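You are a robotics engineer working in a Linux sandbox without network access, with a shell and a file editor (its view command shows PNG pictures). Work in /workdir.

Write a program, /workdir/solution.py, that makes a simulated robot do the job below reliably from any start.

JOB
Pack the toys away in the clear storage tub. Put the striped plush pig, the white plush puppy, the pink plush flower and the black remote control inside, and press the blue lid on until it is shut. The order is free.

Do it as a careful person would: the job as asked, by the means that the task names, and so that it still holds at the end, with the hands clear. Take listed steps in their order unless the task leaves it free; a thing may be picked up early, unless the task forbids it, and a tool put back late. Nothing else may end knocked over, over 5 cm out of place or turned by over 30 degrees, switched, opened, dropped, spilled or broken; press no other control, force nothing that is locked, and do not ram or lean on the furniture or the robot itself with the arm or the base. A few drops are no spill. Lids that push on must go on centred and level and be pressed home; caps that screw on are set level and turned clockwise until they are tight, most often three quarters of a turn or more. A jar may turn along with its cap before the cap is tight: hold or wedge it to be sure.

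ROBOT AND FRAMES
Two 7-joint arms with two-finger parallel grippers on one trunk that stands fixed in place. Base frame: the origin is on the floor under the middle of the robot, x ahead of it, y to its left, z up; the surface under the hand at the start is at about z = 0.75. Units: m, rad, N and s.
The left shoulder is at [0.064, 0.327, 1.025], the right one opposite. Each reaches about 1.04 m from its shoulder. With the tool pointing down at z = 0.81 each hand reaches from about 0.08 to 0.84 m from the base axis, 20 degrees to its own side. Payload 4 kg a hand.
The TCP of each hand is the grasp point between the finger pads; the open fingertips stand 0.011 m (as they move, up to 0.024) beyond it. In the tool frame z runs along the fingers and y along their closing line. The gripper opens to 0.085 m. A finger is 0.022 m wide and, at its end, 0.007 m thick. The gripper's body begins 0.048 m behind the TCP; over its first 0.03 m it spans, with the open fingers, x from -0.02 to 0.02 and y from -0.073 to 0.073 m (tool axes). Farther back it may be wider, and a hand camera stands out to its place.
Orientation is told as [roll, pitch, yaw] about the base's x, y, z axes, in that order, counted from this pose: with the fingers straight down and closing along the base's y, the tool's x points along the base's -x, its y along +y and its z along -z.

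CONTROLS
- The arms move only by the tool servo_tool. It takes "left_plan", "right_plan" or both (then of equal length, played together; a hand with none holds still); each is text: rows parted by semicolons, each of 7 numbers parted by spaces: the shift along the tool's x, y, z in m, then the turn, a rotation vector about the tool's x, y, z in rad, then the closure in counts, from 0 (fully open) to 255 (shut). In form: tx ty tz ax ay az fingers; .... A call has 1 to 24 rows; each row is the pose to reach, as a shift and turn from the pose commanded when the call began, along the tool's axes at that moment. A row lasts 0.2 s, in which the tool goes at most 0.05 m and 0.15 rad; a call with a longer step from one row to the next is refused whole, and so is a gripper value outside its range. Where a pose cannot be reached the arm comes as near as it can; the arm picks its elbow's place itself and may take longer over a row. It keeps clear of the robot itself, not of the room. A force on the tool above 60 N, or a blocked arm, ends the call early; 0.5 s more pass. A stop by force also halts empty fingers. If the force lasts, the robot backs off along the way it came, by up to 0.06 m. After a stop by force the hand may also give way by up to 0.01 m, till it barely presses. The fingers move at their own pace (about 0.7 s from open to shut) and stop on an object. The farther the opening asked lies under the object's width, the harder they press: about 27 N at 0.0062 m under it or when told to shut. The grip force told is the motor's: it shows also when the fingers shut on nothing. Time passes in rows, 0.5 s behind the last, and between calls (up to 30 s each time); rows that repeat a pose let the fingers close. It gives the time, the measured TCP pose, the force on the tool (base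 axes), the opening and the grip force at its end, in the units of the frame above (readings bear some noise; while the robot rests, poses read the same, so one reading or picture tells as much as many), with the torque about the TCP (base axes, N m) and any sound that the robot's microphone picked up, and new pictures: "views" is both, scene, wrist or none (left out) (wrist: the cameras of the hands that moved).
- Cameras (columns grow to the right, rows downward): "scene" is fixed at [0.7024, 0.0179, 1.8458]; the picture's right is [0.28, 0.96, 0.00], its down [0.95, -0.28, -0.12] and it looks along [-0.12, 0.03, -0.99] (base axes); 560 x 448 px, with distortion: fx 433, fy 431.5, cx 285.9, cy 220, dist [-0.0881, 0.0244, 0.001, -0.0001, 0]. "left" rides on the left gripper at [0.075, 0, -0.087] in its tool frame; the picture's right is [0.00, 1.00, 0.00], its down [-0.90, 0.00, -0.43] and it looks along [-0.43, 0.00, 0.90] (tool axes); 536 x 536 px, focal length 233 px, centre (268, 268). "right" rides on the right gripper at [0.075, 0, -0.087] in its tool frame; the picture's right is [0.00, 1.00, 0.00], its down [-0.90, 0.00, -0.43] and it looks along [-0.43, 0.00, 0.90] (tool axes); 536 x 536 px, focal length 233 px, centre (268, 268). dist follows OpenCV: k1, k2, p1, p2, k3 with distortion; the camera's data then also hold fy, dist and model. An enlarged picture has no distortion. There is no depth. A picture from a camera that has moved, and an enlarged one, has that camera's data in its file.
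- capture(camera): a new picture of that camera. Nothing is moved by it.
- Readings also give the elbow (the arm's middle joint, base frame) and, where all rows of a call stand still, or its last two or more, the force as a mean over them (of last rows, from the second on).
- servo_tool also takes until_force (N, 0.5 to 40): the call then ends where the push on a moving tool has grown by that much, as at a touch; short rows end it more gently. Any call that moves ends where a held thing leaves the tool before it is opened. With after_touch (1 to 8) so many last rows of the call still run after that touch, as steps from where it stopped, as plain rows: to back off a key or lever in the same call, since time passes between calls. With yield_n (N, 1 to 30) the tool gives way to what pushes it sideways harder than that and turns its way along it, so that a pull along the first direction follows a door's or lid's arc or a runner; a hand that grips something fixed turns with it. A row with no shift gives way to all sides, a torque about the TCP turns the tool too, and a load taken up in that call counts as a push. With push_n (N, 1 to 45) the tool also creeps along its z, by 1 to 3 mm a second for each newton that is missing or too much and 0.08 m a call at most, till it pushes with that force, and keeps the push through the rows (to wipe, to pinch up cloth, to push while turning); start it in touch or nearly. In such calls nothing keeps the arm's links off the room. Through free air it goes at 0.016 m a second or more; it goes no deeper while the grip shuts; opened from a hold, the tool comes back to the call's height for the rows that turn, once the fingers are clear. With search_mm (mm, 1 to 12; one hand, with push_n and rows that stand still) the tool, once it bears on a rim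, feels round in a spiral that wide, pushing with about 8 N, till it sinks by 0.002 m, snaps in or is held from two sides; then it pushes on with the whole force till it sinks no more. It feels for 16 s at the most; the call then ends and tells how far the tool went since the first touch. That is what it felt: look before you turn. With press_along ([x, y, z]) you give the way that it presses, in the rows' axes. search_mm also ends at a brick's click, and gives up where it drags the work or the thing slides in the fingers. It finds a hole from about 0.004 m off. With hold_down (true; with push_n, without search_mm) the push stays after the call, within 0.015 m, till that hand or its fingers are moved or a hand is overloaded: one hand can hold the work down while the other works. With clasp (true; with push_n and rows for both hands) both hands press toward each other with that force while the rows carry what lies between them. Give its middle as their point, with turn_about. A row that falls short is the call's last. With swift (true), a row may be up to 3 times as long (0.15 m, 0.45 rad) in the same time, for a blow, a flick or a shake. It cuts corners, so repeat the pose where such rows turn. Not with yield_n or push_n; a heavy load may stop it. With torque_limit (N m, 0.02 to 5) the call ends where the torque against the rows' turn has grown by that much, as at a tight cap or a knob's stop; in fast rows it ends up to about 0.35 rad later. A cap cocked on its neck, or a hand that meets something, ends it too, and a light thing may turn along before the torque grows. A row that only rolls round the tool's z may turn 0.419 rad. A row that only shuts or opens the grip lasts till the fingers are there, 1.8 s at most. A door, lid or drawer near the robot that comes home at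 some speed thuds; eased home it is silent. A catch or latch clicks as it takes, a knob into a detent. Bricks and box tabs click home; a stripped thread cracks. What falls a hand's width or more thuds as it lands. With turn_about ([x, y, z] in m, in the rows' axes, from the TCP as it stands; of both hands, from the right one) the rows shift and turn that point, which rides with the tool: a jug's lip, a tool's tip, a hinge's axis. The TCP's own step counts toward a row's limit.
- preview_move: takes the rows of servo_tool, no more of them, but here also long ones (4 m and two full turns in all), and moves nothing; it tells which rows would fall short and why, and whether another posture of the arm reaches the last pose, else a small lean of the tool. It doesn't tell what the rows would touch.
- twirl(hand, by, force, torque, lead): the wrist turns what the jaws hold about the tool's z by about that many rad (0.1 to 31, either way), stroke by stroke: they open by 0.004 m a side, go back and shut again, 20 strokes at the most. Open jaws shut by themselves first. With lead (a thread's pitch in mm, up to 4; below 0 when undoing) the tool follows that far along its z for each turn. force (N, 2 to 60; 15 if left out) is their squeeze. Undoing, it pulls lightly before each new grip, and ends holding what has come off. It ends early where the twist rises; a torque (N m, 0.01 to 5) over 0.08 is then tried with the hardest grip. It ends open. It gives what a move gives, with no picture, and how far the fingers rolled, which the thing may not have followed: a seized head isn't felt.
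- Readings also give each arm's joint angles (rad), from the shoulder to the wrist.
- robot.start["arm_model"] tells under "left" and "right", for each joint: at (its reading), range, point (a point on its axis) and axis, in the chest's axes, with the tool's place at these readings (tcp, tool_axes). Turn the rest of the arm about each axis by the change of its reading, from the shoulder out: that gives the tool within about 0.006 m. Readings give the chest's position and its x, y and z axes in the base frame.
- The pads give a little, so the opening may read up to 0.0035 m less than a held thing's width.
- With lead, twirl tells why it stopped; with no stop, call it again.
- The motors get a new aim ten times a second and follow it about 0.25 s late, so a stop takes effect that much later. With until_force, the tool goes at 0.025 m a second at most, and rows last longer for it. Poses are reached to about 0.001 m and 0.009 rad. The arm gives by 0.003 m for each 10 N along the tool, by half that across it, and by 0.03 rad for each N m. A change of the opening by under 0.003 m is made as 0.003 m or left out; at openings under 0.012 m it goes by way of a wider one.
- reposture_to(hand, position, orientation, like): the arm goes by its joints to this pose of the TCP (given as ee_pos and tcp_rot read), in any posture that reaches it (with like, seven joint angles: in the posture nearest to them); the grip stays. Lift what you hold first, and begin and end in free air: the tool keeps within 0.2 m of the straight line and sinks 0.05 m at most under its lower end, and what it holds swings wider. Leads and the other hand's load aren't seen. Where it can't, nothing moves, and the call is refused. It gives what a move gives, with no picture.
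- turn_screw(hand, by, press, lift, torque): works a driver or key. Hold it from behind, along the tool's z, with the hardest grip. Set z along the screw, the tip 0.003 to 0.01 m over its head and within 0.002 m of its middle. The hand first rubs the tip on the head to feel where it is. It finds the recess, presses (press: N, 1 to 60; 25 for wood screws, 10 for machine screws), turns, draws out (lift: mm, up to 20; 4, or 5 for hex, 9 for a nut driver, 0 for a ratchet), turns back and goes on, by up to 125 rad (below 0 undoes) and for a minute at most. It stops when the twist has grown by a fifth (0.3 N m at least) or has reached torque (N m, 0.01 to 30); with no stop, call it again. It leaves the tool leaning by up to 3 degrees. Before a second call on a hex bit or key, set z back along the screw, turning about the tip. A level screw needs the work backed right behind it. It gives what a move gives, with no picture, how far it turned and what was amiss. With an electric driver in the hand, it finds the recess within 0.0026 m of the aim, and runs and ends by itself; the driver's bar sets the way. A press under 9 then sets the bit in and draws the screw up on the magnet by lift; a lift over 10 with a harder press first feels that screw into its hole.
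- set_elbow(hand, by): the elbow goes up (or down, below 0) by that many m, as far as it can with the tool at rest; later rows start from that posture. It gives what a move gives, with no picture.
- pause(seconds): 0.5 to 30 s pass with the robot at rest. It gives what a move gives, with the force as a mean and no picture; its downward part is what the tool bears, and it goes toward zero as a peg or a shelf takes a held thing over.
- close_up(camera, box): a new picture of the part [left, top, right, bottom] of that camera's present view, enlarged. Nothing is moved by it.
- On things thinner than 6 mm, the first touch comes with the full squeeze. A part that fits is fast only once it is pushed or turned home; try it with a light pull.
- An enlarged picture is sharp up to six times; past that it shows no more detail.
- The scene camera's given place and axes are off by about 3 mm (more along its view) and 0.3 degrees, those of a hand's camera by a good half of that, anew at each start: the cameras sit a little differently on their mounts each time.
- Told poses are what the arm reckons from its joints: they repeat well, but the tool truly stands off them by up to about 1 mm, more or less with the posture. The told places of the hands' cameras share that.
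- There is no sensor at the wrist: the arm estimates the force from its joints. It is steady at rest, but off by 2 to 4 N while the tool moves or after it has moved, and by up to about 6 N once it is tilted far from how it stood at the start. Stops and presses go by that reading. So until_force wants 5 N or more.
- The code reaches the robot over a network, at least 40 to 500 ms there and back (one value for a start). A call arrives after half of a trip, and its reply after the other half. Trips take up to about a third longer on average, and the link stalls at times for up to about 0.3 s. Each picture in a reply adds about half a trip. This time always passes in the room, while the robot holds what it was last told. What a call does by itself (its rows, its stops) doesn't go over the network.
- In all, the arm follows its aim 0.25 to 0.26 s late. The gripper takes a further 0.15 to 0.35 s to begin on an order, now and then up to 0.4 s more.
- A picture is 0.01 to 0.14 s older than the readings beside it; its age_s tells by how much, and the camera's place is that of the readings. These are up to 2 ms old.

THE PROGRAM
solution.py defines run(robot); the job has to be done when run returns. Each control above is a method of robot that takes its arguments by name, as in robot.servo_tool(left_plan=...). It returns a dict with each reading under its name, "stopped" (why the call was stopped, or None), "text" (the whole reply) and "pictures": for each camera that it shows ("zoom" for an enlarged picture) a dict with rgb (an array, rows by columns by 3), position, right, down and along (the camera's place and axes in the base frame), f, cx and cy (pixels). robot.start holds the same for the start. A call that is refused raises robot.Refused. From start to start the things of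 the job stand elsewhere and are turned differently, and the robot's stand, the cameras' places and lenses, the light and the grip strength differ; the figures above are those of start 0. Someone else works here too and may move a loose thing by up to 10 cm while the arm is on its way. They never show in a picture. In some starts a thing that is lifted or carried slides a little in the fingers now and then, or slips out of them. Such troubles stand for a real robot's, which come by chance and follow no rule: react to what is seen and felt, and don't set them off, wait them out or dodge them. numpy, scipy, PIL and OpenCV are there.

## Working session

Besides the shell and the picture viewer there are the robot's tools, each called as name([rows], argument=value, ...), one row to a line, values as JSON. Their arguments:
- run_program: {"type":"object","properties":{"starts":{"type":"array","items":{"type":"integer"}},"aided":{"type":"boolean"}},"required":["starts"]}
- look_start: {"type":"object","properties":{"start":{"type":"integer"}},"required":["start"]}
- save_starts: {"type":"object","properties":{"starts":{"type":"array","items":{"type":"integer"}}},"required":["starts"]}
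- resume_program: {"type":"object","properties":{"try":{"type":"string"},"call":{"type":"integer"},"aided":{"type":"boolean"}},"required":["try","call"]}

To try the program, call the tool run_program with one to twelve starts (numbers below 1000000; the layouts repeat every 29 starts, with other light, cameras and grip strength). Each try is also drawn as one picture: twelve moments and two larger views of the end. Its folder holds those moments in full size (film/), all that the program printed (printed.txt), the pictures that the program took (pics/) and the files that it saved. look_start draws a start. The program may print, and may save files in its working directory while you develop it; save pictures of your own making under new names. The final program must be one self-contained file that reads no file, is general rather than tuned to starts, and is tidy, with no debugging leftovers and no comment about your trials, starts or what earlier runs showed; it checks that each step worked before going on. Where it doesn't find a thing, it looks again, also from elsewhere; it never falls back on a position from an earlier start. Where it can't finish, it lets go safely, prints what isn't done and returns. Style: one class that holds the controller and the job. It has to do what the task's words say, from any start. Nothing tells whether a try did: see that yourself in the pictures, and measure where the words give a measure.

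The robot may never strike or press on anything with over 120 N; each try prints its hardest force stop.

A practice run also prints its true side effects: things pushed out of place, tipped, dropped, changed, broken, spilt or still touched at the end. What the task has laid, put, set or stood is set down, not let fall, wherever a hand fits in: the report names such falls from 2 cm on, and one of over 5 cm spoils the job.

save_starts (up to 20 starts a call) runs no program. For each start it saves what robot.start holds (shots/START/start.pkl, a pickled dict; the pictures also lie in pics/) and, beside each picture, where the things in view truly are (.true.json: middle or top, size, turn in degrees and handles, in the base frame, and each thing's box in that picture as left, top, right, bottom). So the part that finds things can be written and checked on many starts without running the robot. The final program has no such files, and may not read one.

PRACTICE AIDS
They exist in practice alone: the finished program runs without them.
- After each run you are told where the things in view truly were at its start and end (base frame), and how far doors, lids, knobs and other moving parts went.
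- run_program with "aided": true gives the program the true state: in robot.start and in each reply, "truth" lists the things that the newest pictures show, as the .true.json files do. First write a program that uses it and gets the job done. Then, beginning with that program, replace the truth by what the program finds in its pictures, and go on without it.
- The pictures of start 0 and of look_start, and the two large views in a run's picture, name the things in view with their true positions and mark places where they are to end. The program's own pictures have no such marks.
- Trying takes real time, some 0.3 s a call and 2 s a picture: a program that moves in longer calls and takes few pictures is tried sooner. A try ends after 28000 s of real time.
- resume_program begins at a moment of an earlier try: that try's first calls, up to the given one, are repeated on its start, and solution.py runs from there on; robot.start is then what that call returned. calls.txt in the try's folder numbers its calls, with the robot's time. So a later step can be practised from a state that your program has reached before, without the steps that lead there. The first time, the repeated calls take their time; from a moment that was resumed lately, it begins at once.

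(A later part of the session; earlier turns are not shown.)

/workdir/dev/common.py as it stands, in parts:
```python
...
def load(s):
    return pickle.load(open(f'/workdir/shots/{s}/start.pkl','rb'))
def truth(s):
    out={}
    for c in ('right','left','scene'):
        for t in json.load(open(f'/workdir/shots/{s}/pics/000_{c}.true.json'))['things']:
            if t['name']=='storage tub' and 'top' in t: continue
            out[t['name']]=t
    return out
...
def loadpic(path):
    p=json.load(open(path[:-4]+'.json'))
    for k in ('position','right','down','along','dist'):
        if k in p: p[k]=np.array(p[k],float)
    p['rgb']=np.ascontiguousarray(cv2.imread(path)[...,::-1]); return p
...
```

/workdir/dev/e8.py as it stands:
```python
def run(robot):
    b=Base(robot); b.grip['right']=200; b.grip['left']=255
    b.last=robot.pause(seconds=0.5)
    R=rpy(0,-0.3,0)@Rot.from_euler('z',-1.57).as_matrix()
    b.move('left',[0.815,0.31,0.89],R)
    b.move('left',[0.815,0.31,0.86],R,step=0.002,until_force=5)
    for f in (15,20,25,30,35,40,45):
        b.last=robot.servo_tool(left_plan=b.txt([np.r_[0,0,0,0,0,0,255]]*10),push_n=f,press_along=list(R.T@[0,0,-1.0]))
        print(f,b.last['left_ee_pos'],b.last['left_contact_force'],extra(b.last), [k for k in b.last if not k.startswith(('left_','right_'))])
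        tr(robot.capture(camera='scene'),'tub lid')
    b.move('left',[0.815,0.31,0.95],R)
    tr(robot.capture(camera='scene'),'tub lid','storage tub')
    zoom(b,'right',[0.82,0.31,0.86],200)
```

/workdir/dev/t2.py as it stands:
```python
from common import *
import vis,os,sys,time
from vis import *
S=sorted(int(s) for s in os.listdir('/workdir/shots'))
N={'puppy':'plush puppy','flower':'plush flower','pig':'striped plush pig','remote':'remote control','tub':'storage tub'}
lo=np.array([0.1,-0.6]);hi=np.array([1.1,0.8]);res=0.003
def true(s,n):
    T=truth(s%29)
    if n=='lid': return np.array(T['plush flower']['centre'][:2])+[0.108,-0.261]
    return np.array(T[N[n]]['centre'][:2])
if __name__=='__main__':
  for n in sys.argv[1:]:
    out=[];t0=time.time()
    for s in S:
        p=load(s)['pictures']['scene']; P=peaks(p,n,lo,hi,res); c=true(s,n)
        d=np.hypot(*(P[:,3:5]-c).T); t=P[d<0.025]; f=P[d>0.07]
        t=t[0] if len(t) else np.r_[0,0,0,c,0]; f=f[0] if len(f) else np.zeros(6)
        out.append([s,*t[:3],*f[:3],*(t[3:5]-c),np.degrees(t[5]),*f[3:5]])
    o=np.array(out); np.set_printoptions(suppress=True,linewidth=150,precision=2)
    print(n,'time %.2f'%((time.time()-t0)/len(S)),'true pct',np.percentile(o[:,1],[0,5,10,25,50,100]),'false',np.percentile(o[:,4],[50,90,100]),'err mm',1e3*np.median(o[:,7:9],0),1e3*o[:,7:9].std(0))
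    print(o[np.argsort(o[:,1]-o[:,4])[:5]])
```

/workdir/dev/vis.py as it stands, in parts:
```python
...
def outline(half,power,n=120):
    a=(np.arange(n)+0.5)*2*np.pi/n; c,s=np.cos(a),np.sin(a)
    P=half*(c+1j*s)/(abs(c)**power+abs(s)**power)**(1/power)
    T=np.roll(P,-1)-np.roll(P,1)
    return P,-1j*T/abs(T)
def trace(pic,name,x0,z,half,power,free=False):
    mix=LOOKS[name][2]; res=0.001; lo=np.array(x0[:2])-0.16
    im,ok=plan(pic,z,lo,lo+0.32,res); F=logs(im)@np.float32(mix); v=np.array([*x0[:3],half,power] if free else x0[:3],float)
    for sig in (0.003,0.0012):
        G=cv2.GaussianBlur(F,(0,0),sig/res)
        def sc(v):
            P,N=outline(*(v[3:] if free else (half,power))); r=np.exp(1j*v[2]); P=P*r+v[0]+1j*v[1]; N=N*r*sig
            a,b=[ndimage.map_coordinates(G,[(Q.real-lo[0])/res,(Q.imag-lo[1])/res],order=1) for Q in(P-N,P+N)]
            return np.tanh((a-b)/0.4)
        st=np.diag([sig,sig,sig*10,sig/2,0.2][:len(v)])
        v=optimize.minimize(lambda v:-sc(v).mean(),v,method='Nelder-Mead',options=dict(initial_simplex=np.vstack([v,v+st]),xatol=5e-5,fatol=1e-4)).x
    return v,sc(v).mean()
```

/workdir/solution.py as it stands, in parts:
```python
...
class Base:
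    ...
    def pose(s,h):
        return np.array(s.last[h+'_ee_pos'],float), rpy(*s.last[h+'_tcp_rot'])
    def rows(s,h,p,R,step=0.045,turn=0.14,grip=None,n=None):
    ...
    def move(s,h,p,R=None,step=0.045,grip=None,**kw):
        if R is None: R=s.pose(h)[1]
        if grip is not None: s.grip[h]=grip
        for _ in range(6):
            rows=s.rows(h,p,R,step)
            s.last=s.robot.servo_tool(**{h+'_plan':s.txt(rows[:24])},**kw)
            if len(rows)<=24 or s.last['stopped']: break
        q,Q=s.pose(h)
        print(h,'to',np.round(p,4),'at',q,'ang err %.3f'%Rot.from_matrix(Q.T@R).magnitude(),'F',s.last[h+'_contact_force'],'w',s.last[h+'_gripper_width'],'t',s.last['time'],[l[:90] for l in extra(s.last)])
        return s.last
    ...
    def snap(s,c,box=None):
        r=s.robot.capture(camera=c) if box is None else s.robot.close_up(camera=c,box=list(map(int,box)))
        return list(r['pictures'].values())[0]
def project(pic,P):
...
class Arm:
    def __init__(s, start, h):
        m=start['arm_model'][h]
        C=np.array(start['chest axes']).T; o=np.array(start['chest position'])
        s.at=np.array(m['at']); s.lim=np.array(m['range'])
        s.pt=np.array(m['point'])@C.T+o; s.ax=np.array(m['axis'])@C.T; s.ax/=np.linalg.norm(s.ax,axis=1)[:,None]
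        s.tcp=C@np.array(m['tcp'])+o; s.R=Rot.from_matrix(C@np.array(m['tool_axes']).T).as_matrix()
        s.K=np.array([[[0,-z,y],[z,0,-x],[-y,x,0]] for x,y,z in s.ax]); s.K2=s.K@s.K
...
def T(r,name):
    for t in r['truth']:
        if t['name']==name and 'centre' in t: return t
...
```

```bash
cd /workdir; grep -l "PROBE r" runs/*/printed.txt; grep -h "^PROBE" $(grep -l "PROBE r" runs/*/printed.txt) | paste -sd' ' | sed 's/PROBE r/\nr/g' | cut -c1-70 | head -40; cd dev; python t2.py puppy pig flower remote | grep time
```

```text
runs/006_start0/printed.txt
PROBE [ 0.5 -0.4] 0.0001 True PROBE [ 0.5  -0.43] 0.0002 True PROBE [ 
r -90 0.119 PROBE [ 0.8   -0.436] 0.0109 True 
r -90 0.115 PROBE [ 0.8   -0.432] 0.0109 True 
r -90 0.111 PROBE [ 0.8   -0.428] 0.0111 True 
r -90 0.107 PROBE [ 0.8   -0.424] 0.011 True 
r -90 0.103 PROBE [ 0.8  -0.42] 0.0109 True 
r -90 0.099 PROBE [ 0.8   -0.416] 0.0108 True 
r -90 0.095 PROBE [ 0.8   -0.412] 0.0109 True 
r -135 0.152 PROBE [ 0.688 -0.422] -0.0001 True 
r -135 0.147 PROBE [ 0.691 -0.419] 0.0001 True 
r -135 0.142 PROBE [ 0.695 -0.415] 0.0001 True 
r -135 0.137 PROBE [ 0.698 -0.412] 0.0002 True 
r -135 0.132 PROBE [ 0.702 -0.408] -0.0001 True 
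r -135 0.127 PROBE [ 0.705 -0.405] 0.0053 True 
r -135 0.122 PROBE [ 0.709 -0.401] 0.0108 True 
r -135 0.117 PROBE [ 0.712 -0.398] 0.0107 True 
r -135 0.112 PROBE [ 0.716 -0.394] 0.0109 True 
r -135 0.107 PROBE [ 0.719 -0.391] 0.0109 True 
r -135 0.102 PROBE [ 0.723 -0.387] 0.011 True 
r -135 0.097 PROBE [ 0.726 -0.384] 0.0109 True 
r -135 0.092 PROBE [ 0.73 -0.38] 0.0109 True 
r 135 0.152 PROBE [ 0.688 -0.198] -0.0002 True 
r 135 0.147 PROBE [ 0.691 -0.201] 0.0 True 
r 135 0.142 PROBE [ 0.695 -0.205] -0.0001 True 
r 135 0.137 PROBE [ 0.698 -0.208] 0.0001 True 
r 135 0.132 PROBE [ 0.702 -0.212] 0.0049 True 
r 135 0.127 PROBE [ 0.705 -0.215] 0.0109 True 
r 135 0.122 PROBE [ 0.709 -0.219] 0.0109 True 
r 135 0.117 PROBE [ 0.712 -0.222] 0.0106 True 
r 135 0.112 PROBE [ 0.716 -0.226] 0.0108 True 
r 135 0.107 PROBE [ 0.719 -0.229] 0.0109 True 
r 135 0.102 PROBE [ 0.723 -0.233] 0.0108 True 
r 135 0.097 PROBE [ 0.726 -0.236] 0.0108 True 
r 135 0.092 PROBE [ 0.73 -0.24] 0.0108 True
puppy time 0.32 true pct [0.28 0.3  0.35 0.39 0.46 0.59] false [0.17 0.2  0.23] err mm [-4.5 -1. ] [4.77 3.95]
pig time 0.29 true pct [0.05 0.23 0.26 0.34 0.39 0.53] false [0.14 0.18 0.2 ] err mm [-1. -1.] [6.25 4.81]
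flower time 0.12 true pct [0.37 0.48 0.49 0.54 0.6  0.66] false [0.1  0.14 0.17] err mm [ 1. -2.] [4.46 3.96]
remote time 0.27 true pct [0.   0.18 0.22 0.26 0.29 0.47] false [0.21 0.27 0.34] err mm [ 1. -1.] [4.71 4.77]
```

```bash
mkdir -p /workdir/dev && cd /workdir && cat > dev/main.py <<'E'
"""Packs the remote, flower, pig and puppy into the clear tub and presses the blue lid shut.

The left hand lays each toy into its own place in the tub.  The lid is too wide and flat to be
pinched from above, so the right hand slides it part way over the table's edge, takes it by its
faces, lays it on the rim and slides it home.  The left hand then presses it down.

A thing's place is (x, y, yaw) in the base frame; a hand's pose is a point and a rotation matrix.
"""
from itertools import product

import cv2
import numpy as np
from numpy.linalg import norm
from scipy import fft, ndimage, optimize
from scipy.spatial.transform import Rotation

UP = np.array([0.0, 0.0, 1.0])
TOOL_DOWN = np.diag([-1.0, 1.0, -1.0])
TABLE = 0.75
RIM = TABLE + 0.104
LID_THICKNESS = 0.011
LID_SEATED = RIM + 0.006
WORK_AREA = ((0.12, -0.62), (1.06, 0.76))
WRIST_LENGTH = 0.31
ARM_LENGTH = 0.725
PARKED = {'left': ((0.2, 0.7, 1.1), 1.2), 'right': ((0.2, -0.65, 1.1), -1.2)}
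LEVEL_POSTURE = (-1.02, 1.52, 0.05, 1.22, 2.29, -1.87, 1.31)

# Rounded squares: half width and exponent.
OUTLINES = {'tub': (0.111, 3.2), 'lid': (0.1152, 3.3)}
# What a hand must keep clear of: half length, half width, corner radius and height.
BULK = {
    'tub': (0.112, 0.112, 0.07, 0.104), 'plant': (0.06, 0.043, 0.035, 0.08),
    'puppy': (0.07, 0.05, 0.04, 0.04), 'flower': (0.055, 0.055, 0.055, 0.035),
    'pig': (0.055, 0.03, 0.025, 0.05), 'remote': (0.06, 0.018, 0.01, 0.04),
}

# How things look from above: the height of their outline, their symmetry, the mix of log
# colours that sets them off from wood, and their patches as (colour, x, y, half length,
# half width, exponent, turn).
WOOD, WHITE, PINK = (112, 86, 45), (180, 180, 175), (170, 143, 151)
YELLOW, SOOT = (160, 153, 105), (45, 40, 25)
LOOKS = {
    'puppy': (TABLE + 0.022, 1, (0, 0, 0.6), [
        (WHITE, 0.032, 0, 0.036, 0.048, 2, 0), (WHITE, -0.04, 0, 0.043, 0.029, 3, 0),
        (WHITE, 0.036, 0.062, 0.011, 0.02, 2, 0), (WHITE, -0.028, 0.038, 0.022, 0.011, 2, -0.6),
        (WHITE, 0.036, -0.062, 0.011, 0.02, 2, 0), (WHITE, -0.028, -0.038, 0.022, 0.011, 2, 0.6)]),
    'flower': (TABLE + 0.018, 5, (1.6, -3, 1.6), [(PINK, 0, 0, 0.036, 0.036, 2, 0)] + [
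        (PINK, 0.035 * np.cos(a), 0.035 * np.sin(a), 0.022, 0.022, 2, 0)
        for a in np.radians(range(36, 360, 72))]),
    'pig': (TABLE + 0.035, 1, (-0.7, 1.1, 0.9), [
        ((190, 100, 110), -0.052, 0, 0.01, 0.013, 2, 0), (YELLOW, -0.018, 0, 0.031, 0.028, 2.4, 0),
        ((70, 52, 44), 0.026, 0, 0.025, 0.027, 2.6, 0), (WHITE, 0.001, 0, 0.004, 0.03, 4, 0),
        (SOOT, -0.006, 0, 0.0035, 0.03, 4, 0), (SOOT, -0.02, 0, 0.0035, 0.028, 4, 0)]),
    'remote': (TABLE + 0.018, 1, (1.7, 0, -0.3), [
        ((60, 60, 60), 0, 0, 0.06, 0.016, 8, 0), ((200, 75, 45), -0.036, -0.018, 0.007, 0.005, 2, 0),
        (YELLOW, 0.043, 0.002, 0.007, 0.007, 2, 0)]),
    'plant': (TABLE + 0.04, 1, (-2, 1.5, 1), [
        ((30, 62, 22), 0.024, 0, 0.036, 0.04, 2, 0), (WHITE, -0.033, 0, 0.023, 0.028, 4, 0)]),
    'lid': (TABLE + 0.007, 4, (-0.6, 0, 0.6), [((26, 62, 92), 0, 0, 0.1152, 0.1152, 3.3, 0)]),
    'tub': (RIM, 4, (-3, 0, 4), [((125, 108, 85), 0, 0, 0.111, 0.111, 3.2, 0)]),
}
CHROMA = np.array([[1, -1, 0], [0, -1, 1]], np.float32)
SURE = {'puppy': 0.2, 'flower': 0.2, 'pig': 0.15, 'remote': 0.15, 'plant': 0.15, 'lid': 0.3, 'tub': 0.25}

# How a toy is taken: the point along its own axis, a lead along the hand's heading, the number
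# of headings that fit it, the opening and the hand's usual lean.
GRASPS = {
    'remote': (0.0, 0.0, 2, 0.065, 0.25), 'flower': (0.0, 0.012, 5, 0.085, 0.3),
    'pig': (0.0, 0.0, 2, 0.085, 0.25), 'puppy': (-0.028, 0.0, 2, 0.085, 0.4),
}
# Where it is laid: the hand's place along and across the tub, the height of what it lies on,
# the hand's sideways lean and the opening that frees it.
SLOTS = {
    'remote': (0.0, -0.037, 0.005, -0.2, 0.042), 'flower': (0.012, 0.02, 0.011, 0.15, 0.079),
    'pig': (-0.028, -0.04, 0.031, -0.25, 0.061), 'puppy': (-0.02, 0.02, 0.041, 0.0, 0.061),
}
EMPTY_GRIP = 0.006
LID_OVERHANG = 0.05
LID_BITE = 0.026
LID_SHORT = 0.03


class Packer:
    def __init__(self, robot):
        self.robot = robot
        self.state = robot.start
        self.arms = {hand: self.read_arm(robot.start, hand) for hand in PARKED}
        self.opening = {hand: 0.085 for hand in PARKED}
        self.places = {}
        self.templates = {}
        self.packed = {}
        self.stick_side = 1
        self.edges = None
        self.shut = False

    # Geometry

    @staticmethod
    def toward(angle):
        return np.array([np.cos(angle), np.sin(angle), 0.0])

    @staticmethod
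    def wrap(angle, period=2 * np.pi):
        return (angle + period / 2) % period - period / 2

    @staticmethod
    def point(place, z):
        return np.array([place[0], place[1], z])

    @staticmethod
    def downward(heading, lean=0.0, roll=0.0):
        """A hand that points down, its camera toward `heading`, its tips leaning that way."""
        return Rotation.from_euler('ZXY', [heading, roll, -lean]).as_matrix() @ np.diag([1.0, -1, -1])

    def level(self, heading):
        """A hand that points level toward `heading`, one finger above the other."""
        return np.column_stack([self.toward(heading + np.pi / 2), UP, self.toward(heading)])

    @staticmethod
    def radius(half, power, angle):
        """From the middle of a rounded square to its outline."""
        return half / (abs(np.cos(angle)) ** power + abs(np.sin(angle)) ** power) ** (1 / power)

    @staticmethod
    def tip_length(opening):
        return 0.0238 - 0.0128 * (opening / 0.085) ** 2.5

    def tip_drop(self, axes, opening):
        """How far the lowest corner of the fingertips lies under the TCP."""
        return abs(axes[2]) @ [0.011, opening / 2 + 0.007, self.tip_length(opening)]

    def clearance(self, tcp, axes, opening, skip=()):
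        """The least gap between a hand, taken as a set of balls, and the known things."""
        balls = np.array(
            [(0, side * y, z, r) for side in (-1, 1) for y, z, r in (
                (opening / 2 + 0.003, 0.005, 0.01), (opening / 2 + 0.012, -0.03, 0.012),
                (0.042 + opening / 6, -0.065, 0.018))]
            + [(0.075, 0, -0.095, 0.025), (0, 0, -0.09, 0.04), (0, 0, -0.15, 0.05),
               (0, 0, -0.22, 0.05), (0, 0, -0.3, 0.05)])
        points = tcp + balls[:, :3] @ axes.T
        least = 1.0
        for name, (x, y, yaw) in self.places.items():
            if name in BULK and name not in skip:
                length, width, corner, height = BULK[name]
                local = (points[:, 0] - x + 1j * (points[:, 1] - y)) * np.exp(-1j * yaw)
                beyond = np.maximum([abs(local.real) - length + corner, abs(local.imag) - width + corner], 0)
                aside, above = norm(beyond, axis=0) - corner, points[:, 2] - TABLE - height
                gap = np.where((aside > 0) & (above > 0), np.hypot(aside, above), np.maximum(aside, above))
                least = min(least, (gap - balls[:, 3]).min())
        return least

    # Arm model

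    @staticmethod
    def read_arm(start, hand):
        model, chest = start['arm_model'][hand], np.array(start['chest axes']).T
        origin = np.array(start['chest position'])
        spins = np.array(model['axis']) @ chest.T
        return {'at': np.array(model['at']), 'range': np.array(model['range']),
                'points': np.array(model['point']) @ chest.T + origin,
                'spins': spins / norm(spins, axis=1)[:, None],
                'tcp': chest @ model['tcp'] + origin,
                'axes': Rotation.from_matrix(chest @ np.array(model['tool_axes']).T).as_matrix()}

    def forward(self, hand, joints):
        """The TCP's pose at these joint angles, and its Jacobian."""
        arm = self.arms[hand]
        turns = Rotation.from_rotvec(arm['spins'] * (joints - arm['at'])[:, None]).as_matrix()
        turn, shift, points, spins = np.eye(3), np.zeros(3), [], []
        for point, spin, step in zip(arm['points'], arm['spins'], turns):
            points.append(turn @ point + shift)
            spins.append(turn @ spin)
            turn = turn @ step
            shift = points[-1] - turn @ point
        tcp = turn @ arm['tcp'] + shift
        jacobian = np.vstack([np.cross(spins, tcp - points).T, WRIST_LENGTH * np.transpose(spins)])
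        return tcp, turn @ arm['axes'], jacobian

    def bearing(self, hand, place):
        shoulder = self.arms[hand]['points'][1]
        return np.arctan2(place[1] - shoulder[1], place[0] - shoulder[0])

    def within_reach(self, hand, tcp, axes):
        return 0.27 < norm(tcp - WRIST_LENGTH * axes[:, 2] - self.arms[hand]['points'][1]) < ARM_LENGTH

    def posture(self, hand, tcp, axes, seed=None):
        """Joint angles with the elbow up that reach the pose, or None."""
        arm = self.arms[hand]
        if seed is None:
            sense, bearing = arm['spins'][0][2], self.bearing(hand, tcp - WRIST_LENGTH * axes[:, 2])
            twist = self.wrap(np.arctan2(axes[1, 0], axes[0, 0]) - bearing)
            seed = (sense * bearing, 0.6, 0, 1.2, 0, 1.2, sense * twist)
        joints = np.array(seed, float)
        for _ in range(60):
            place, turn, jacobian = self.forward(hand, joints)
            miss = np.r_[tcp - place, WRIST_LENGTH * Rotation.from_matrix(axes @ turn.T).as_rotvec()]
            if norm(miss) < 3e-4:
                return joints
            step = jacobian.T @ np.linalg.solve(jacobian @ jacobian.T + 4e-4 * np.eye(6), miss)
            joints = np.clip(joints + step * min(1, 0.4 / abs(step).max()),
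                             arm['range'][:, 0] + 0.1, arm['range'][:, 1] - 0.1)
        return None

    # Motion

    def pose(self, hand):
        turn = Rotation.from_euler('xyz', self.state[hand + '_tcp_rot']).as_matrix()
        return np.array(self.state[hand + '_ee_pos']), turn @ TOOL_DOWN

    def width(self, hand):
        return self.state[hand + '_gripper_width']

    def servo(self, hand, rows, **options):
        """Plays rows of (shift, turn, opening), given in base axes; tells whether all of them ran."""
        axes = self.pose(hand)[1]
        plan = []
        for shift, turn, opening in rows:
            counts = np.interp(opening, [0, 0.018, 0.028, 0.0417, 0.0651, 0.0792, 0.085],
                               [255, 200, 170, 130, 60, 20, 0])
            plan.append(' '.join(f'{value:.5f}' for value in (*shift @ axes, *turn @ axes)) + f' {counts:.0f}')
        self.opening[hand] = rows[-1][2]
        self.state = self.robot.servo_tool(**{hand + '_plan': '; '.join(plan)}, **options)
        return not self.state['stopped']

    def shift(self, hand, shift, turn=(0, 0, 0), step=0.045, **options):
        """A straight move from the pose last commanded."""
        shift, turn = np.asarray(shift, float), np.asarray(turn, float)
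        count = int(max(norm(shift) / step, norm(turn) / 0.14)) + 1
        for done in range(0, count, 24):
            parts = np.arange(1, min(count - done, 24) + 1) / count
            if not self.servo(hand, [(shift * k, turn * k, self.opening[hand]) for k in parts], **options):
                return False
        return True

    def move(self, hand, tcp, axes=None, **options):
        """A straight move to a pose; tells whether the hand got there."""
        here, now = self.pose(hand)
        turn = Rotation.from_matrix((now if axes is None else axes) @ now.T).as_rotvec()
        return self.shift(hand, tcp - here, turn, **options) and norm(self.pose(hand)[0] - tcp) < 0.015

    def swing(self, hand, tcp, axes, seed=None):
        """A move by the joints through free air, into a posture with the elbow up."""
        joints = self.posture(hand, tcp, axes, seed)
        like = {} if joints is None else {'like': joints.tolist()}
        angles = Rotation.from_matrix(axes @ TOOL_DOWN.T).as_euler('xyz')
        try:
            self.state = self.robot.reposture_to(
                hand=hand, position=[float(v) for v in tcp], orientation=angles.tolist(), **like)
        except self.robot.Refused:
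            return self.move(hand, tcp, axes)
        return norm(self.pose(hand)[0] - tcp) < 0.015

    def grip(self, hand, opening):
        self.servo(hand, [(np.zeros(3), np.zeros(3), opening)])

    def rise(self, hand, z=0.97):
        """Up into free air; a hand that leans down also draws back a little."""
        tcp, axes = self.pose(hand)
        if tcp[2] < z - 0.005:
            self.shift(hand, (z - tcp[2]) * (UP - 0.8 * self.point(axes[:, 2], 0) * abs(axes[2, 2])), step=0.035)

    def park(self, hand):
        tcp, heading = PARKED[hand]
        if norm(self.pose(hand)[0] - tcp) > 0.02:
            self.rise(hand)
            self.swing(hand, np.array(tcp), self.downward(heading))

    # Vision

    def picture(self, camera):
        picture = self.robot.capture(camera=camera)['pictures'][camera]
        if camera != 'scene':
            rows, columns = np.indices(picture['rgb'].shape[:2])
            aside = abs(columns - picture['cx']) - 1000 * self.width(camera)
            below = rows - picture['cy']
            picture['gripper'] = (below > 140) | (aside > -10) & (below > 15 + 0.5 * np.maximum(aside - 35, 0))
        return picture

    def enlarged(self, point, half=0.17):
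        """An enlarged part of the scene camera's view round a point."""
        scene = self.scene
        size = np.array(scene['rgb'].shape[1::-1])
        reach = half * scene['f'] / norm(point - scene['position'])
        middle = np.clip(self.project(scene, point), reach, size - reach)
        box = [int(v) for v in (*(middle - reach), *(middle + reach))]
        return self.robot.close_up(camera='scene', box=box)['pictures']['zoom']

    @staticmethod
    def project(picture, points):
        rays = points - picture['position']
        depth = np.maximum(rays @ picture['along'], 1e-3)
        x, y = rays @ picture['right'] / depth, rays @ picture['down'] / depth
        if picture.get('dist') is not None:
            k1, k2, p1, p2, k3 = picture['dist']
            r = np.minimum(x * x + y * y, 1.5)
            gain = 1 + k1 * r + k2 * r * r + k3 * r ** 3
            x, y = (x * gain + 2 * p1 * x * y + p2 * (r + 2 * x * x),
                    y * gain + 2 * p2 * x * y + p1 * (r + 2 * y * y))
        return np.stack([picture['cx'] + picture['f'] * x,
                         picture['cy'] + picture.get('fy', picture['f']) * y], -1)

    def plan_view(self, picture, z, low, high, cell):
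        """Log colours of the level plane at height z (rows along x), and where it is in sight."""
        x, y = np.meshgrid(np.arange(low[0], high[0], cell), np.arange(low[1], high[1], cell), indexing='ij')
        u, v = np.float32(self.project(picture, np.dstack([x, y, np.full_like(x, z)]))).transpose(2, 0, 1)
        blur = max(0.4, 0.4 * cell * picture['f'] / max(picture['position'][2] - z, 0.1))
        rgb = cv2.remap(cv2.GaussianBlur(picture['rgb'], (0, 0), blur), u, v, cv2.INTER_LINEAR,
                        borderMode=cv2.BORDER_REPLICATE)
        free = ~picture.get('gripper', np.zeros(picture['rgb'].shape[:2], bool))
        sight = cv2.remap(np.uint8(free), u, v, cv2.INTER_NEAREST)
        return np.log(np.float32(rgb) + 12), cv2.erode(sight, np.ones((5, 5))) > 0

    @staticmethod
    def slopes(view, mix, cell):
        """Directions of the sharp edges in a mix of log colours, all of about unit strength."""
        sigma = 0.003 / cell
        mixed = cv2.GaussianBlur(view @ np.float32(mix), (0, 0), sigma)
        slope = np.dstack([cv2.Sobel(mixed, -1, *order, scale=sigma / 8) for order in ((0, 1), (1, 0))])
        soft = 2 * cv2.GaussianBlur(slope, (0, 0), 4 * sigma)
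        return slope / np.sqrt((slope ** 2 + soft ** 2).sum(2, keepdims=True) + 0.08 ** 2)

    def template(self, name, yaw, cell):
        """A thing drawn on wood: the edges of its two halves, its cells, their hues, the cells round it."""
        if (name, yaw, cell) not in self.templates:
            _, _, mix, patches = LOOKS[name]
            middle = int((max(np.hypot(*patch[1:3]) + 1.2 * max(patch[3:5]) for patch in patches) + 0.02) / cell)
            drawing = np.full((2 * middle + 1, 2 * middle + 1, 4), (*WOOD, 0), np.uint8)
            around = np.linspace(0, 2 * np.pi, 96, endpoint=False)
            for colour, x, y, length, width, power, turn in patches:
                line = self.radius(1, power, around) * (length * np.cos(around) + 1j * width * np.sin(around))
                line = (line * np.exp(1j * turn) + x + 1j * y) * np.exp(1j * yaw) / cell
                corners = np.int32(np.round(16 * (np.column_stack([line.imag, line.real]) + middle)))
                cv2.fillPoly(drawing, [corners], (*colour, 255), cv2.LINE_AA, 4)
            view = np.log(np.float32(drawing[..., :3]) + 12)
            edges = self.slopes(view, mix, cell)
            edges *= (edges ** 2).sum(2, keepdims=True)
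            cells = np.indices(view.shape[:2]) - middle
            left = (cells[1] * np.cos(yaw) > cells[0] * np.sin(yaw))[..., None]
            halves = [half[::-1, ::-1] / norm(half, axis=2).sum() for half in (edges * left, edges * ~left)]
            inside = cv2.erode(drawing[..., 3], np.ones((3, 3))) > 200
            away = cv2.distanceTransform(np.uint8(drawing[..., 3] < 128), cv2.DIST_L2, 3) * cell
            hues = cv2.GaussianBlur(view, (0, 0), 0.002 / cell)[inside] @ CHROMA.T
            self.templates[name, yaw, cell] = halves, cells[:, inside], hues, cells[:, abs(away - 0.011) < 0.005]
        return self.templates[name, yaw, cell]

    def candidates(self, picture, name, area=WORK_AREA, cell=0.003):
        """(score, place) of what looks like the thing by shape and hue, best first."""
        z, symmetry, mix, _ = LOOKS[name]
        view, sight = self.plan_view(picture, z, *area, cell)
        yaws = np.radians(np.arange(0, 360 / symmetry, 10 if symmetry == 1 else 6))
        middle = len(self.template(name, 0, cell)[0][0]) // 2
        padded = [fft.next_fast_len(size + middle, True) for size in sight.shape]
        spectrum = fft.rfft2(self.slopes(view, mix, cell) * sight[..., None], padded, axes=(0, 1))
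        fits = np.array([[fft.irfft2((spectrum * fft.rfft2(half, padded, axes=(0, 1))).sum(2), padded)
                          for half in self.template(name, yaw, cell)[0]] for yaw in yaws])
        fits = np.sqrt(np.maximum(fits, 0).prod(1))[:, middle:middle + len(sight), middle:middle + len(sight.T)]
        shape = fits.max(0)
        peaks = np.argwhere((shape == cv2.dilate(shape, np.ones((9, 9)))) & (shape > 0.15))
        hue = cv2.GaussianBlur(view, (0, 0), 0.002 / cell) @ CHROMA.T
        wooden = (hue[..., 1] < -0.12) & (hue.sum(2) < -0.08) & (hue[..., 0] > -0.1) | (view.min(2) > 5.2)
        loose = {'tub': 3, 'lid': 2.5, 'plant': 2}.get(name, 1)
        last = np.array(sight.shape)[:, None] - 1
        found = []
        for peak in peaks[np.argsort(-shape[tuple(peaks.T)])[:60]]:
            yaw = yaws[fits[:, peak[0], peak[1]].argmax()]
            _, inside, hues, around = self.template(name, yaw, cell)
            red, blue = (hue[tuple(np.clip(inside + peak[:, None], 0, last))] - hues).T / loose
            likeness = np.exp(-0.5 * (((blue - red) / 0.3) ** 2 + ((blue + red) / 0.14) ** 2)).mean()
            on_wood = min(1, 0.3 + wooden[tuple(np.clip(around + peak[:, None], 0, last))].mean())
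            found.append((shape[tuple(peak)] * likeness * on_wood, np.r_[area[0] + peak * cell, yaw]))
        return sorted(found, key=lambda item: -item[0])

    def trace(self, picture, name, place, z):
        """Fits the outline of the rim or the lid at height z; gives (score, place)."""
        cell, low = 0.001, place[:2] - 0.17
        view, sight = self.plan_view(picture, z, low, low + 0.34, cell)
        around = np.linspace(0, 2 * np.pi, 120, endpoint=False)
        line = self.radius(*OUTLINES[name], around) * np.exp(1j * around)
        outward = 1j * (np.roll(line, 1) - np.roll(line, -1))
        outward /= abs(outward)

        def sample(image, guess, offset):
            points = ((line + offset * outward) * np.exp(1j * guess[2]) + complex(*guess[:2] - low)) / cell
            return ndimage.map_coordinates(image, [points.real, points.imag], order=1, mode='nearest')

        for sigma in (0.003, 0.0012):
            mixed = cv2.GaussianBlur(view @ np.float32(LOOKS[name][2]), (0, 0), sigma / cell)
            seen = sample(np.float32(sight), place, 0) > 0.5

            def misfit(guess):
                contrast = sample(mixed, guess, -sigma) - sample(mixed, guess, sigma)
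                return -np.tanh(contrast[seen] / 0.4).sum() / max(seen.sum(), 60)

            simplex = np.vstack([place, place + np.diag([sigma, sigma, 10 * sigma])])
            best = optimize.minimize(misfit, place, method='Nelder-Mead',
                                     options={'initial_simplex': simplex, 'xatol': 5e-5, 'fatol': 1e-4})
            place = best.x
        return -best.fun, place

    def in_tub(self, place, margin=0.0):
        x, y, yaw = self.places['tub']
        local = complex(place[0] - x, place[1] - y) * np.exp(-1j * yaw)
        return abs(local) < self.radius(*OUTLINES['tub'], np.angle(local)) + margin

    def spot(self, picture, name, near=None):
        """Likely places of a thing in a picture, best first; toys in the tub don't count."""
        if near is None:
            found = self.candidates(picture, name)
        else:
            reach = 0.3 if name in OUTLINES else 0.22
            found = self.candidates(picture, name, (near[:2] - reach, near[:2] + reach), 0.002)
        if name in OUTLINES:
            found = [self.trace(picture, name, place, LOOKS[name][0]) for _, place in found[:3]]
            found.sort(key=lambda item: -item[0])
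        elif 'tub' in self.places:
            found = [item for item in found if not self.in_tub(item[1], -0.03)]
        return [place for score, place in found if score > SURE[name]]

    def survey(self):
        """Looks over the table with both arms out of the way."""
        for hand in ('right', 'left'):
            self.park(hand)
        self.scene = self.picture('scene')
        for name in ('tub', 'plant', 'lid', *GRASPS):
            found = self.spot(self.scene, name)
            if found and name not in self.packed:
                self.places[name] = found[0]

    def guesses(self, name):
        """Places to try for a thing: where it was last, then from the scene camera, then from above."""
        if name in self.places:
            yield self.places[name]
        self.survey()
        yield from self.spot(self.scene, name)[:3]
        for hand, x, y in (('left', 0.45, 0.3), ('right', 0.45, -0.25), ('left', 0.55, 0.0)):
            self.rise(hand)
            self.swing(hand, np.array([x, y, 1.12]), self.downward(self.bearing(hand, (x, y)), 0.45))
            found = self.spot(self.picture(hand), name)[:2]
            self.park(hand)
            yield from found

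    def approach(self, hand, name, planner):
        """Hovers over a thing until the hand's camera sees it where the planned pose expects it."""
        for place in self.guesses(name):
            for _ in range(4):
                plan = planner(name, place)
                if plan is None:
                    break
                tcp, axes = plan
                self.rise(hand)
                self.swing(hand, tcp + 0.17 * UP - 0.14 * self.point(axes[:, 2], 0), axes)
                picture = self.picture(hand)
                found = self.spot(picture, name, place)
                if not found:
                    break
                for other in {'tub', 'plant'} - {name}:
                    self.refresh(picture, other)
                expected, place = place, found[0]
                self.places[name] = place
                plan = planner(name, place)
                if plan and norm(place[:2] - expected[:2]) < 0.025 and np.trace(plan[1] @ axes.T) > 2.7:
                    return plan
        raise RuntimeError(f'the {name} was not found within reach')

    def refresh(self, picture, name):
        """Updates the place of a thing if the picture shows it well."""
        if name in self.places and norm(self.places[name][:2] - picture['position'][:2]) < 0.25:
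            found = self.spot(picture, name, self.places[name])
            if found:
                self.places[name] = found[0]

    # Toys

    def plan_grasp(self, name, place):
        """The most natural pose that takes a toy with the hand clear of its neighbours."""
        along, lead, count, opening, usual = GRASPS[name]
        options = []
        for k, skew, lean, roll in product(range(count), (0, -0.2, 0.2), np.arange(-0.25, 0.9, 0.1),
                                           (0, -0.15, 0.15, -0.3, 0.3, -0.5, 0.5)):
            heading = place[2] + 2 * np.pi * k / count + skew
            axes = self.downward(heading, lean, roll)
            tcp = (self.point(place, TABLE + 0.003 + self.tip_drop(axes, opening))
                   + along * self.toward(place[2]) + lead * self.toward(heading))
            if self.within_reach('left', tcp, axes):
                twist = abs(self.wrap(heading - self.bearing('left', tcp)))
                options.append((abs(lean - usual) + 2.5 * abs(roll) + 2 * abs(skew) + 0.3 * twist, tcp, axes))
        best, least = None, np.inf
        for cost, tcp, axes in sorted(options, key=lambda option: option[0]):
            if cost > least:
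                break
            gap = min(self.clearance(tcp - back * axes[:, 2], axes, opening, {name}) for back in (0, 0.04))
            cost += 80 * max(0, 0.008 - gap)
            if cost < least and self.posture('left', tcp, axes) is not None:
                best, least = (tcp, axes), cost
        return best

    def pick(self, name):
        """Takes a toy and lifts it; gives the height and lean it was taken at, or None."""
        opening = GRASPS[name][3]
        self.opening['left'] = opening
        tcp, axes = self.approach('left', name, self.plan_grasp)
        self.move('left', tcp - 0.045 * axes[:, 2], axes)
        self.move('left', tcp, axes, step=0.005, until_force=12)
        # The fingertips swing down as they close, so the hand goes up by as much.
        rows, now = [], opening
        for closer in (0.072, 0.055, 0.0):
            if closer < opening:
                lift = UP * (self.tip_drop(axes, closer or 0.025) - self.tip_drop(axes, opening))
                rows += [(lift, np.zeros(3), now), (lift, np.zeros(3), closer)]
                now = closer
        self.servo('left', rows)
        height = self.pose('left')[0][2]
        if self.width('left') < EMPTY_GRIP:
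            self.shift('left', 0.004 * UP)
            self.grip('left', opening)
            return None
        self.rise('left', 0.99)
        return height, axes

    def tub_heading(self):
        """The direction of the tub's sides that leads away from the left shoulder."""
        bearing = self.bearing('left', self.places['tub'])
        return bearing + self.wrap(self.places['tub'][2] - bearing, np.pi / 2)

    def find_tub(self):
        """Brings the left hand to just short of the tub and measures the rim from there."""
        for place in self.guesses('tub'):
            for _ in range(3):
                bearing = self.bearing('left', place)
                self.swing('left', self.point(place, 1.0) - 0.16 * self.toward(bearing), self.downward(bearing, 0.45))
                found = self.spot(self.picture('left'), 'tub', place)
                if not found:
                    break
                expected, place = place, found[0]
                self.places['tub'] = place
                if norm(place[:2] - expected[:2]) < 0.03:
                    return
        raise RuntimeError('the tub was not found')

    def stow(self, name, height, taken):
        """Lays the held toy into its place in the tub; tells whether it got there."""
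        along, across, bed, roll, opening = SLOTS[name]
        forward = np.sign(taken[:, 0] @ self.toward(self.places[name][2]))
        self.find_tub()
        if self.width('left') < EMPTY_GRIP:
            return False
        heading = self.tub_heading()
        along *= {'pig': self.stick_side, 'puppy': forward}.get(name, 1)
        tcp = (self.point(self.places['tub'], height + bed)
               + along * self.toward(heading) + across * self.toward(heading + np.pi / 2))
        lean = np.clip(np.arcsin(taken[2, 0]), 0, 0.4) + (0.1 if name == 'puppy' else 0)
        while lean < 0.7 and not self.within_reach('left', tcp, self.downward(heading, lean, roll)):
            lean += 0.05
        axes = self.downward(heading, lean, roll)
        self.move('left', self.point(tcp - 0.03 * axes[:, 2], 0.96), axes)
        self.move('left', self.point(tcp, 0.9), axes)
        if self.width('left') < EMPTY_GRIP:
            return False
        self.move('left', tcp, axes, step=0.005, until_force=8)
        if self.width('left') < EMPTY_GRIP:
            return False
        self.grip('left', opening)
        self.shift('left', -0.05 * axes[:, 2], step=0.015)
        self.rise('left')
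        if name == 'remote':
            self.stick_side = forward
        return True

    def pack(self, name):
        for _ in range(5):
            held = self.pick(name)
            if held and self.width('left') > EMPTY_GRIP and self.stow(name, *held):
                self.packed[name] = self.places.pop(name)
                return
            self.rise('left')
            self.grip('left', 0.085)
        raise RuntimeError(f'the {name} could not be held')

    # Lid

    def find_edges(self):
        """The x of the table's near edge and the y of its right edge."""
        self.swing('right', np.array([0.4, -0.3, 1.1]), self.downward(0, 0.35))
        cell, low = 0.002, np.array([0.1, -0.65])
        view, sight = self.plan_view(self.picture('right'), TABLE, low, (0.75, -0.1), cell)
        wood = cv2.GaussianBlur(view[..., 0] - view[..., 2], (0, 0), 1)
        edges = [np.median(np.gradient(wood, axis=axis) * sight, axis=1 - axis).argmax() for axis in (0, 1)]
        self.edges = low + cell * np.array(edges)

    def lid_pose(self, heading, short=0.0, z=LID_SEATED - LID_THICKNESS / 2):
        """The level hand whose shut fingertips just touch the edge of the lid, `short` of its seat."""
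        tub = self.places['tub']
        back = self.radius(*OUTLINES['lid'], heading - tub[2]) + self.tip_length(0) + short
        return self.point(tub, z) - back * self.toward(heading), self.level(heading)

    def plan_heading(self):
        """The direction from which the right hand brings the lid to the tub."""
        bearing = self.bearing('right', self.places['tub'])
        options = []
        for heading in bearing + np.radians(np.arange(-30, 56, 2.5)):
            tcp, axes = self.lid_pose(heading)
            if self.within_reach('right', tcp, axes) and self.within_reach('right', tcp - 0.08 * axes[:, 2], axes):
                gap = min(self.clearance(tcp - back * axes[:, 2], axes, 0.03, {'tub'}) for back in (0, 0.04))
                skew = self.wrap(heading - self.places['tub'][2], np.pi / 2)
                options.append((abs(skew) + 0.7 * abs(heading - bearing - 0.3) + 60 * max(0, 0.02 - gap), heading))
        if not options:
            raise RuntimeError('the tub is out of reach')
        return min(options)[1]

    def plan_drag(self, name, place):
        """The pose that sets both fingertips on the lid."""
        bearing = self.bearing('right', place)
        for lean in np.arange(0.2, 0.9, 0.1):
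            axes = self.downward(bearing, lean)
            tcp = self.point(place, TABLE + LID_THICKNESS + self.tip_drop(axes, 0.065)) - 0.03 * self.toward(bearing)
            if self.within_reach('right', tcp + 0.02 * self.toward(bearing), axes):
                return tcp, axes
        return None

    def drag_lid(self, goal):
        """Slides the lid over the table to a place; gives the place it got to."""
        for _ in range(4):
            self.opening['right'] = 0.065
            tcp, axes = self.approach('right', 'lid', self.plan_drag)
            place = self.places['lid']
            turn = self.wrap(goal[2] - place[2], np.pi / 2)
            if abs(goal[0] - place[0]) < 0.025 and abs(goal[1] - place[1]) < 0.008 and abs(turn) < 0.06:
                return place
            self.move('right', tcp + 0.015 * UP, axes)
            self.shift('right', -0.025 * UP, step=0.003, until_force=8)
            spin = Rotation.from_rotvec(turn * UP)
            end = self.point(goal, tcp[2]) + spin.apply(tcp - self.point(place, tcp[2]))
            press = {'push_n': 16, 'press_along': list(-axes[2])}
            self.shift('right', np.zeros(3), **press)
            self.shift('right', end - tcp, turn * UP, step=0.018, **press)
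            self.shift('right', 0.04 * UP)
            self.places['lid'] = goal
        raise RuntimeError('the lid could not be slid to the edge')

    def take_lid(self, skew):
        """Takes the lid by its faces, `skew` off the middle of a side, over the table's edge."""
        heading = np.radians(75)
        ahead, axes = self.toward(heading), self.level(heading)
        edge = self.radius(*OUTLINES['lid'], skew)
        y = self.edges[1] + (edge - LID_OVERHANG) * ahead[1]
        place = self.drag_lid(np.array([self.edges[0] + 0.16, y, heading - skew]))
        heading += self.wrap(place[2] + skew - heading, np.pi / 2)
        ahead, axes = self.toward(heading), self.level(heading)
        tcp = self.point(place, TABLE + LID_THICKNESS / 2) - (edge + self.tip_length(0.011) - LID_BITE) * ahead
        self.opening['right'] = 0.04
        self.swing('right', tcp - 0.06 * ahead + 0.22 * UP, axes, LEVEL_POSTURE)
        self.move('right', tcp - 0.06 * ahead, axes)
        self.move('right', tcp, axes, step=0.005, until_force=10)
        self.grip('right', 0)
        if self.width('right') > EMPTY_GRIP:
            self.shift('right', 0.03 * UP, step=0.015)
        return self.width('right') > EMPTY_GRIP

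    def lay_lid(self, heading):
        """Carries the lid to the tub, lays it on the rim a little short, and slides it home."""
        tcp, axes = self.lid_pose(heading, LID_SHORT - LID_BITE)
        self.move('right', self.pose('right')[0] + [0.03, 0.1, 0.12])
        self.move('right', np.array([0.55, -0.25, 0.92]), self.level((heading + np.radians(75)) / 2))
        self.move('right', self.point(tcp, 0.92) - 0.15 * axes[:, 2], axes)
        if self.width('right') < EMPTY_GRIP:
            return False
        centre = self.point(self.places['tub'], RIM)
        score, rim = self.trace(self.enlarged(centre), 'tub', self.places['tub'], RIM)
        self.move('right', tcp + 0.05 * UP, axes)
        for lift in (0.015, 0.002):
            self.move('right', tcp + lift * UP, axes, step=0.015)
            if self.width('right') < EMPTY_GRIP:
                return False
            want = rim - LID_SHORT * axes[:, 2]
            score, lid = self.trace(self.enlarged(centre), 'lid', want, LID_SEATED - 0.002 + lift)
            turn = self.wrap(want[2] - lid[2], np.pi / 2)
            spin = Rotation.from_rotvec(turn * UP)
            arm = self.point(lid - rim + self.places['tub'], tcp[2]) - tcp
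            tcp = tcp + self.point(want - lid, 0) + arm - spin.apply(arm)
            axes = spin.as_matrix() @ axes
        self.move('right', tcp + 0.002 * UP, axes, step=0.005)
        self.move('right', tcp, axes, step=0.005)
        self.grip('right', 0.03)
        self.shift('right', -(LID_BITE + 0.015) * axes[:, 2], step=0.01)
        self.grip('right', 0)
        score, lid = self.trace(self.enlarged(centre), 'lid', want, LID_SEATED)
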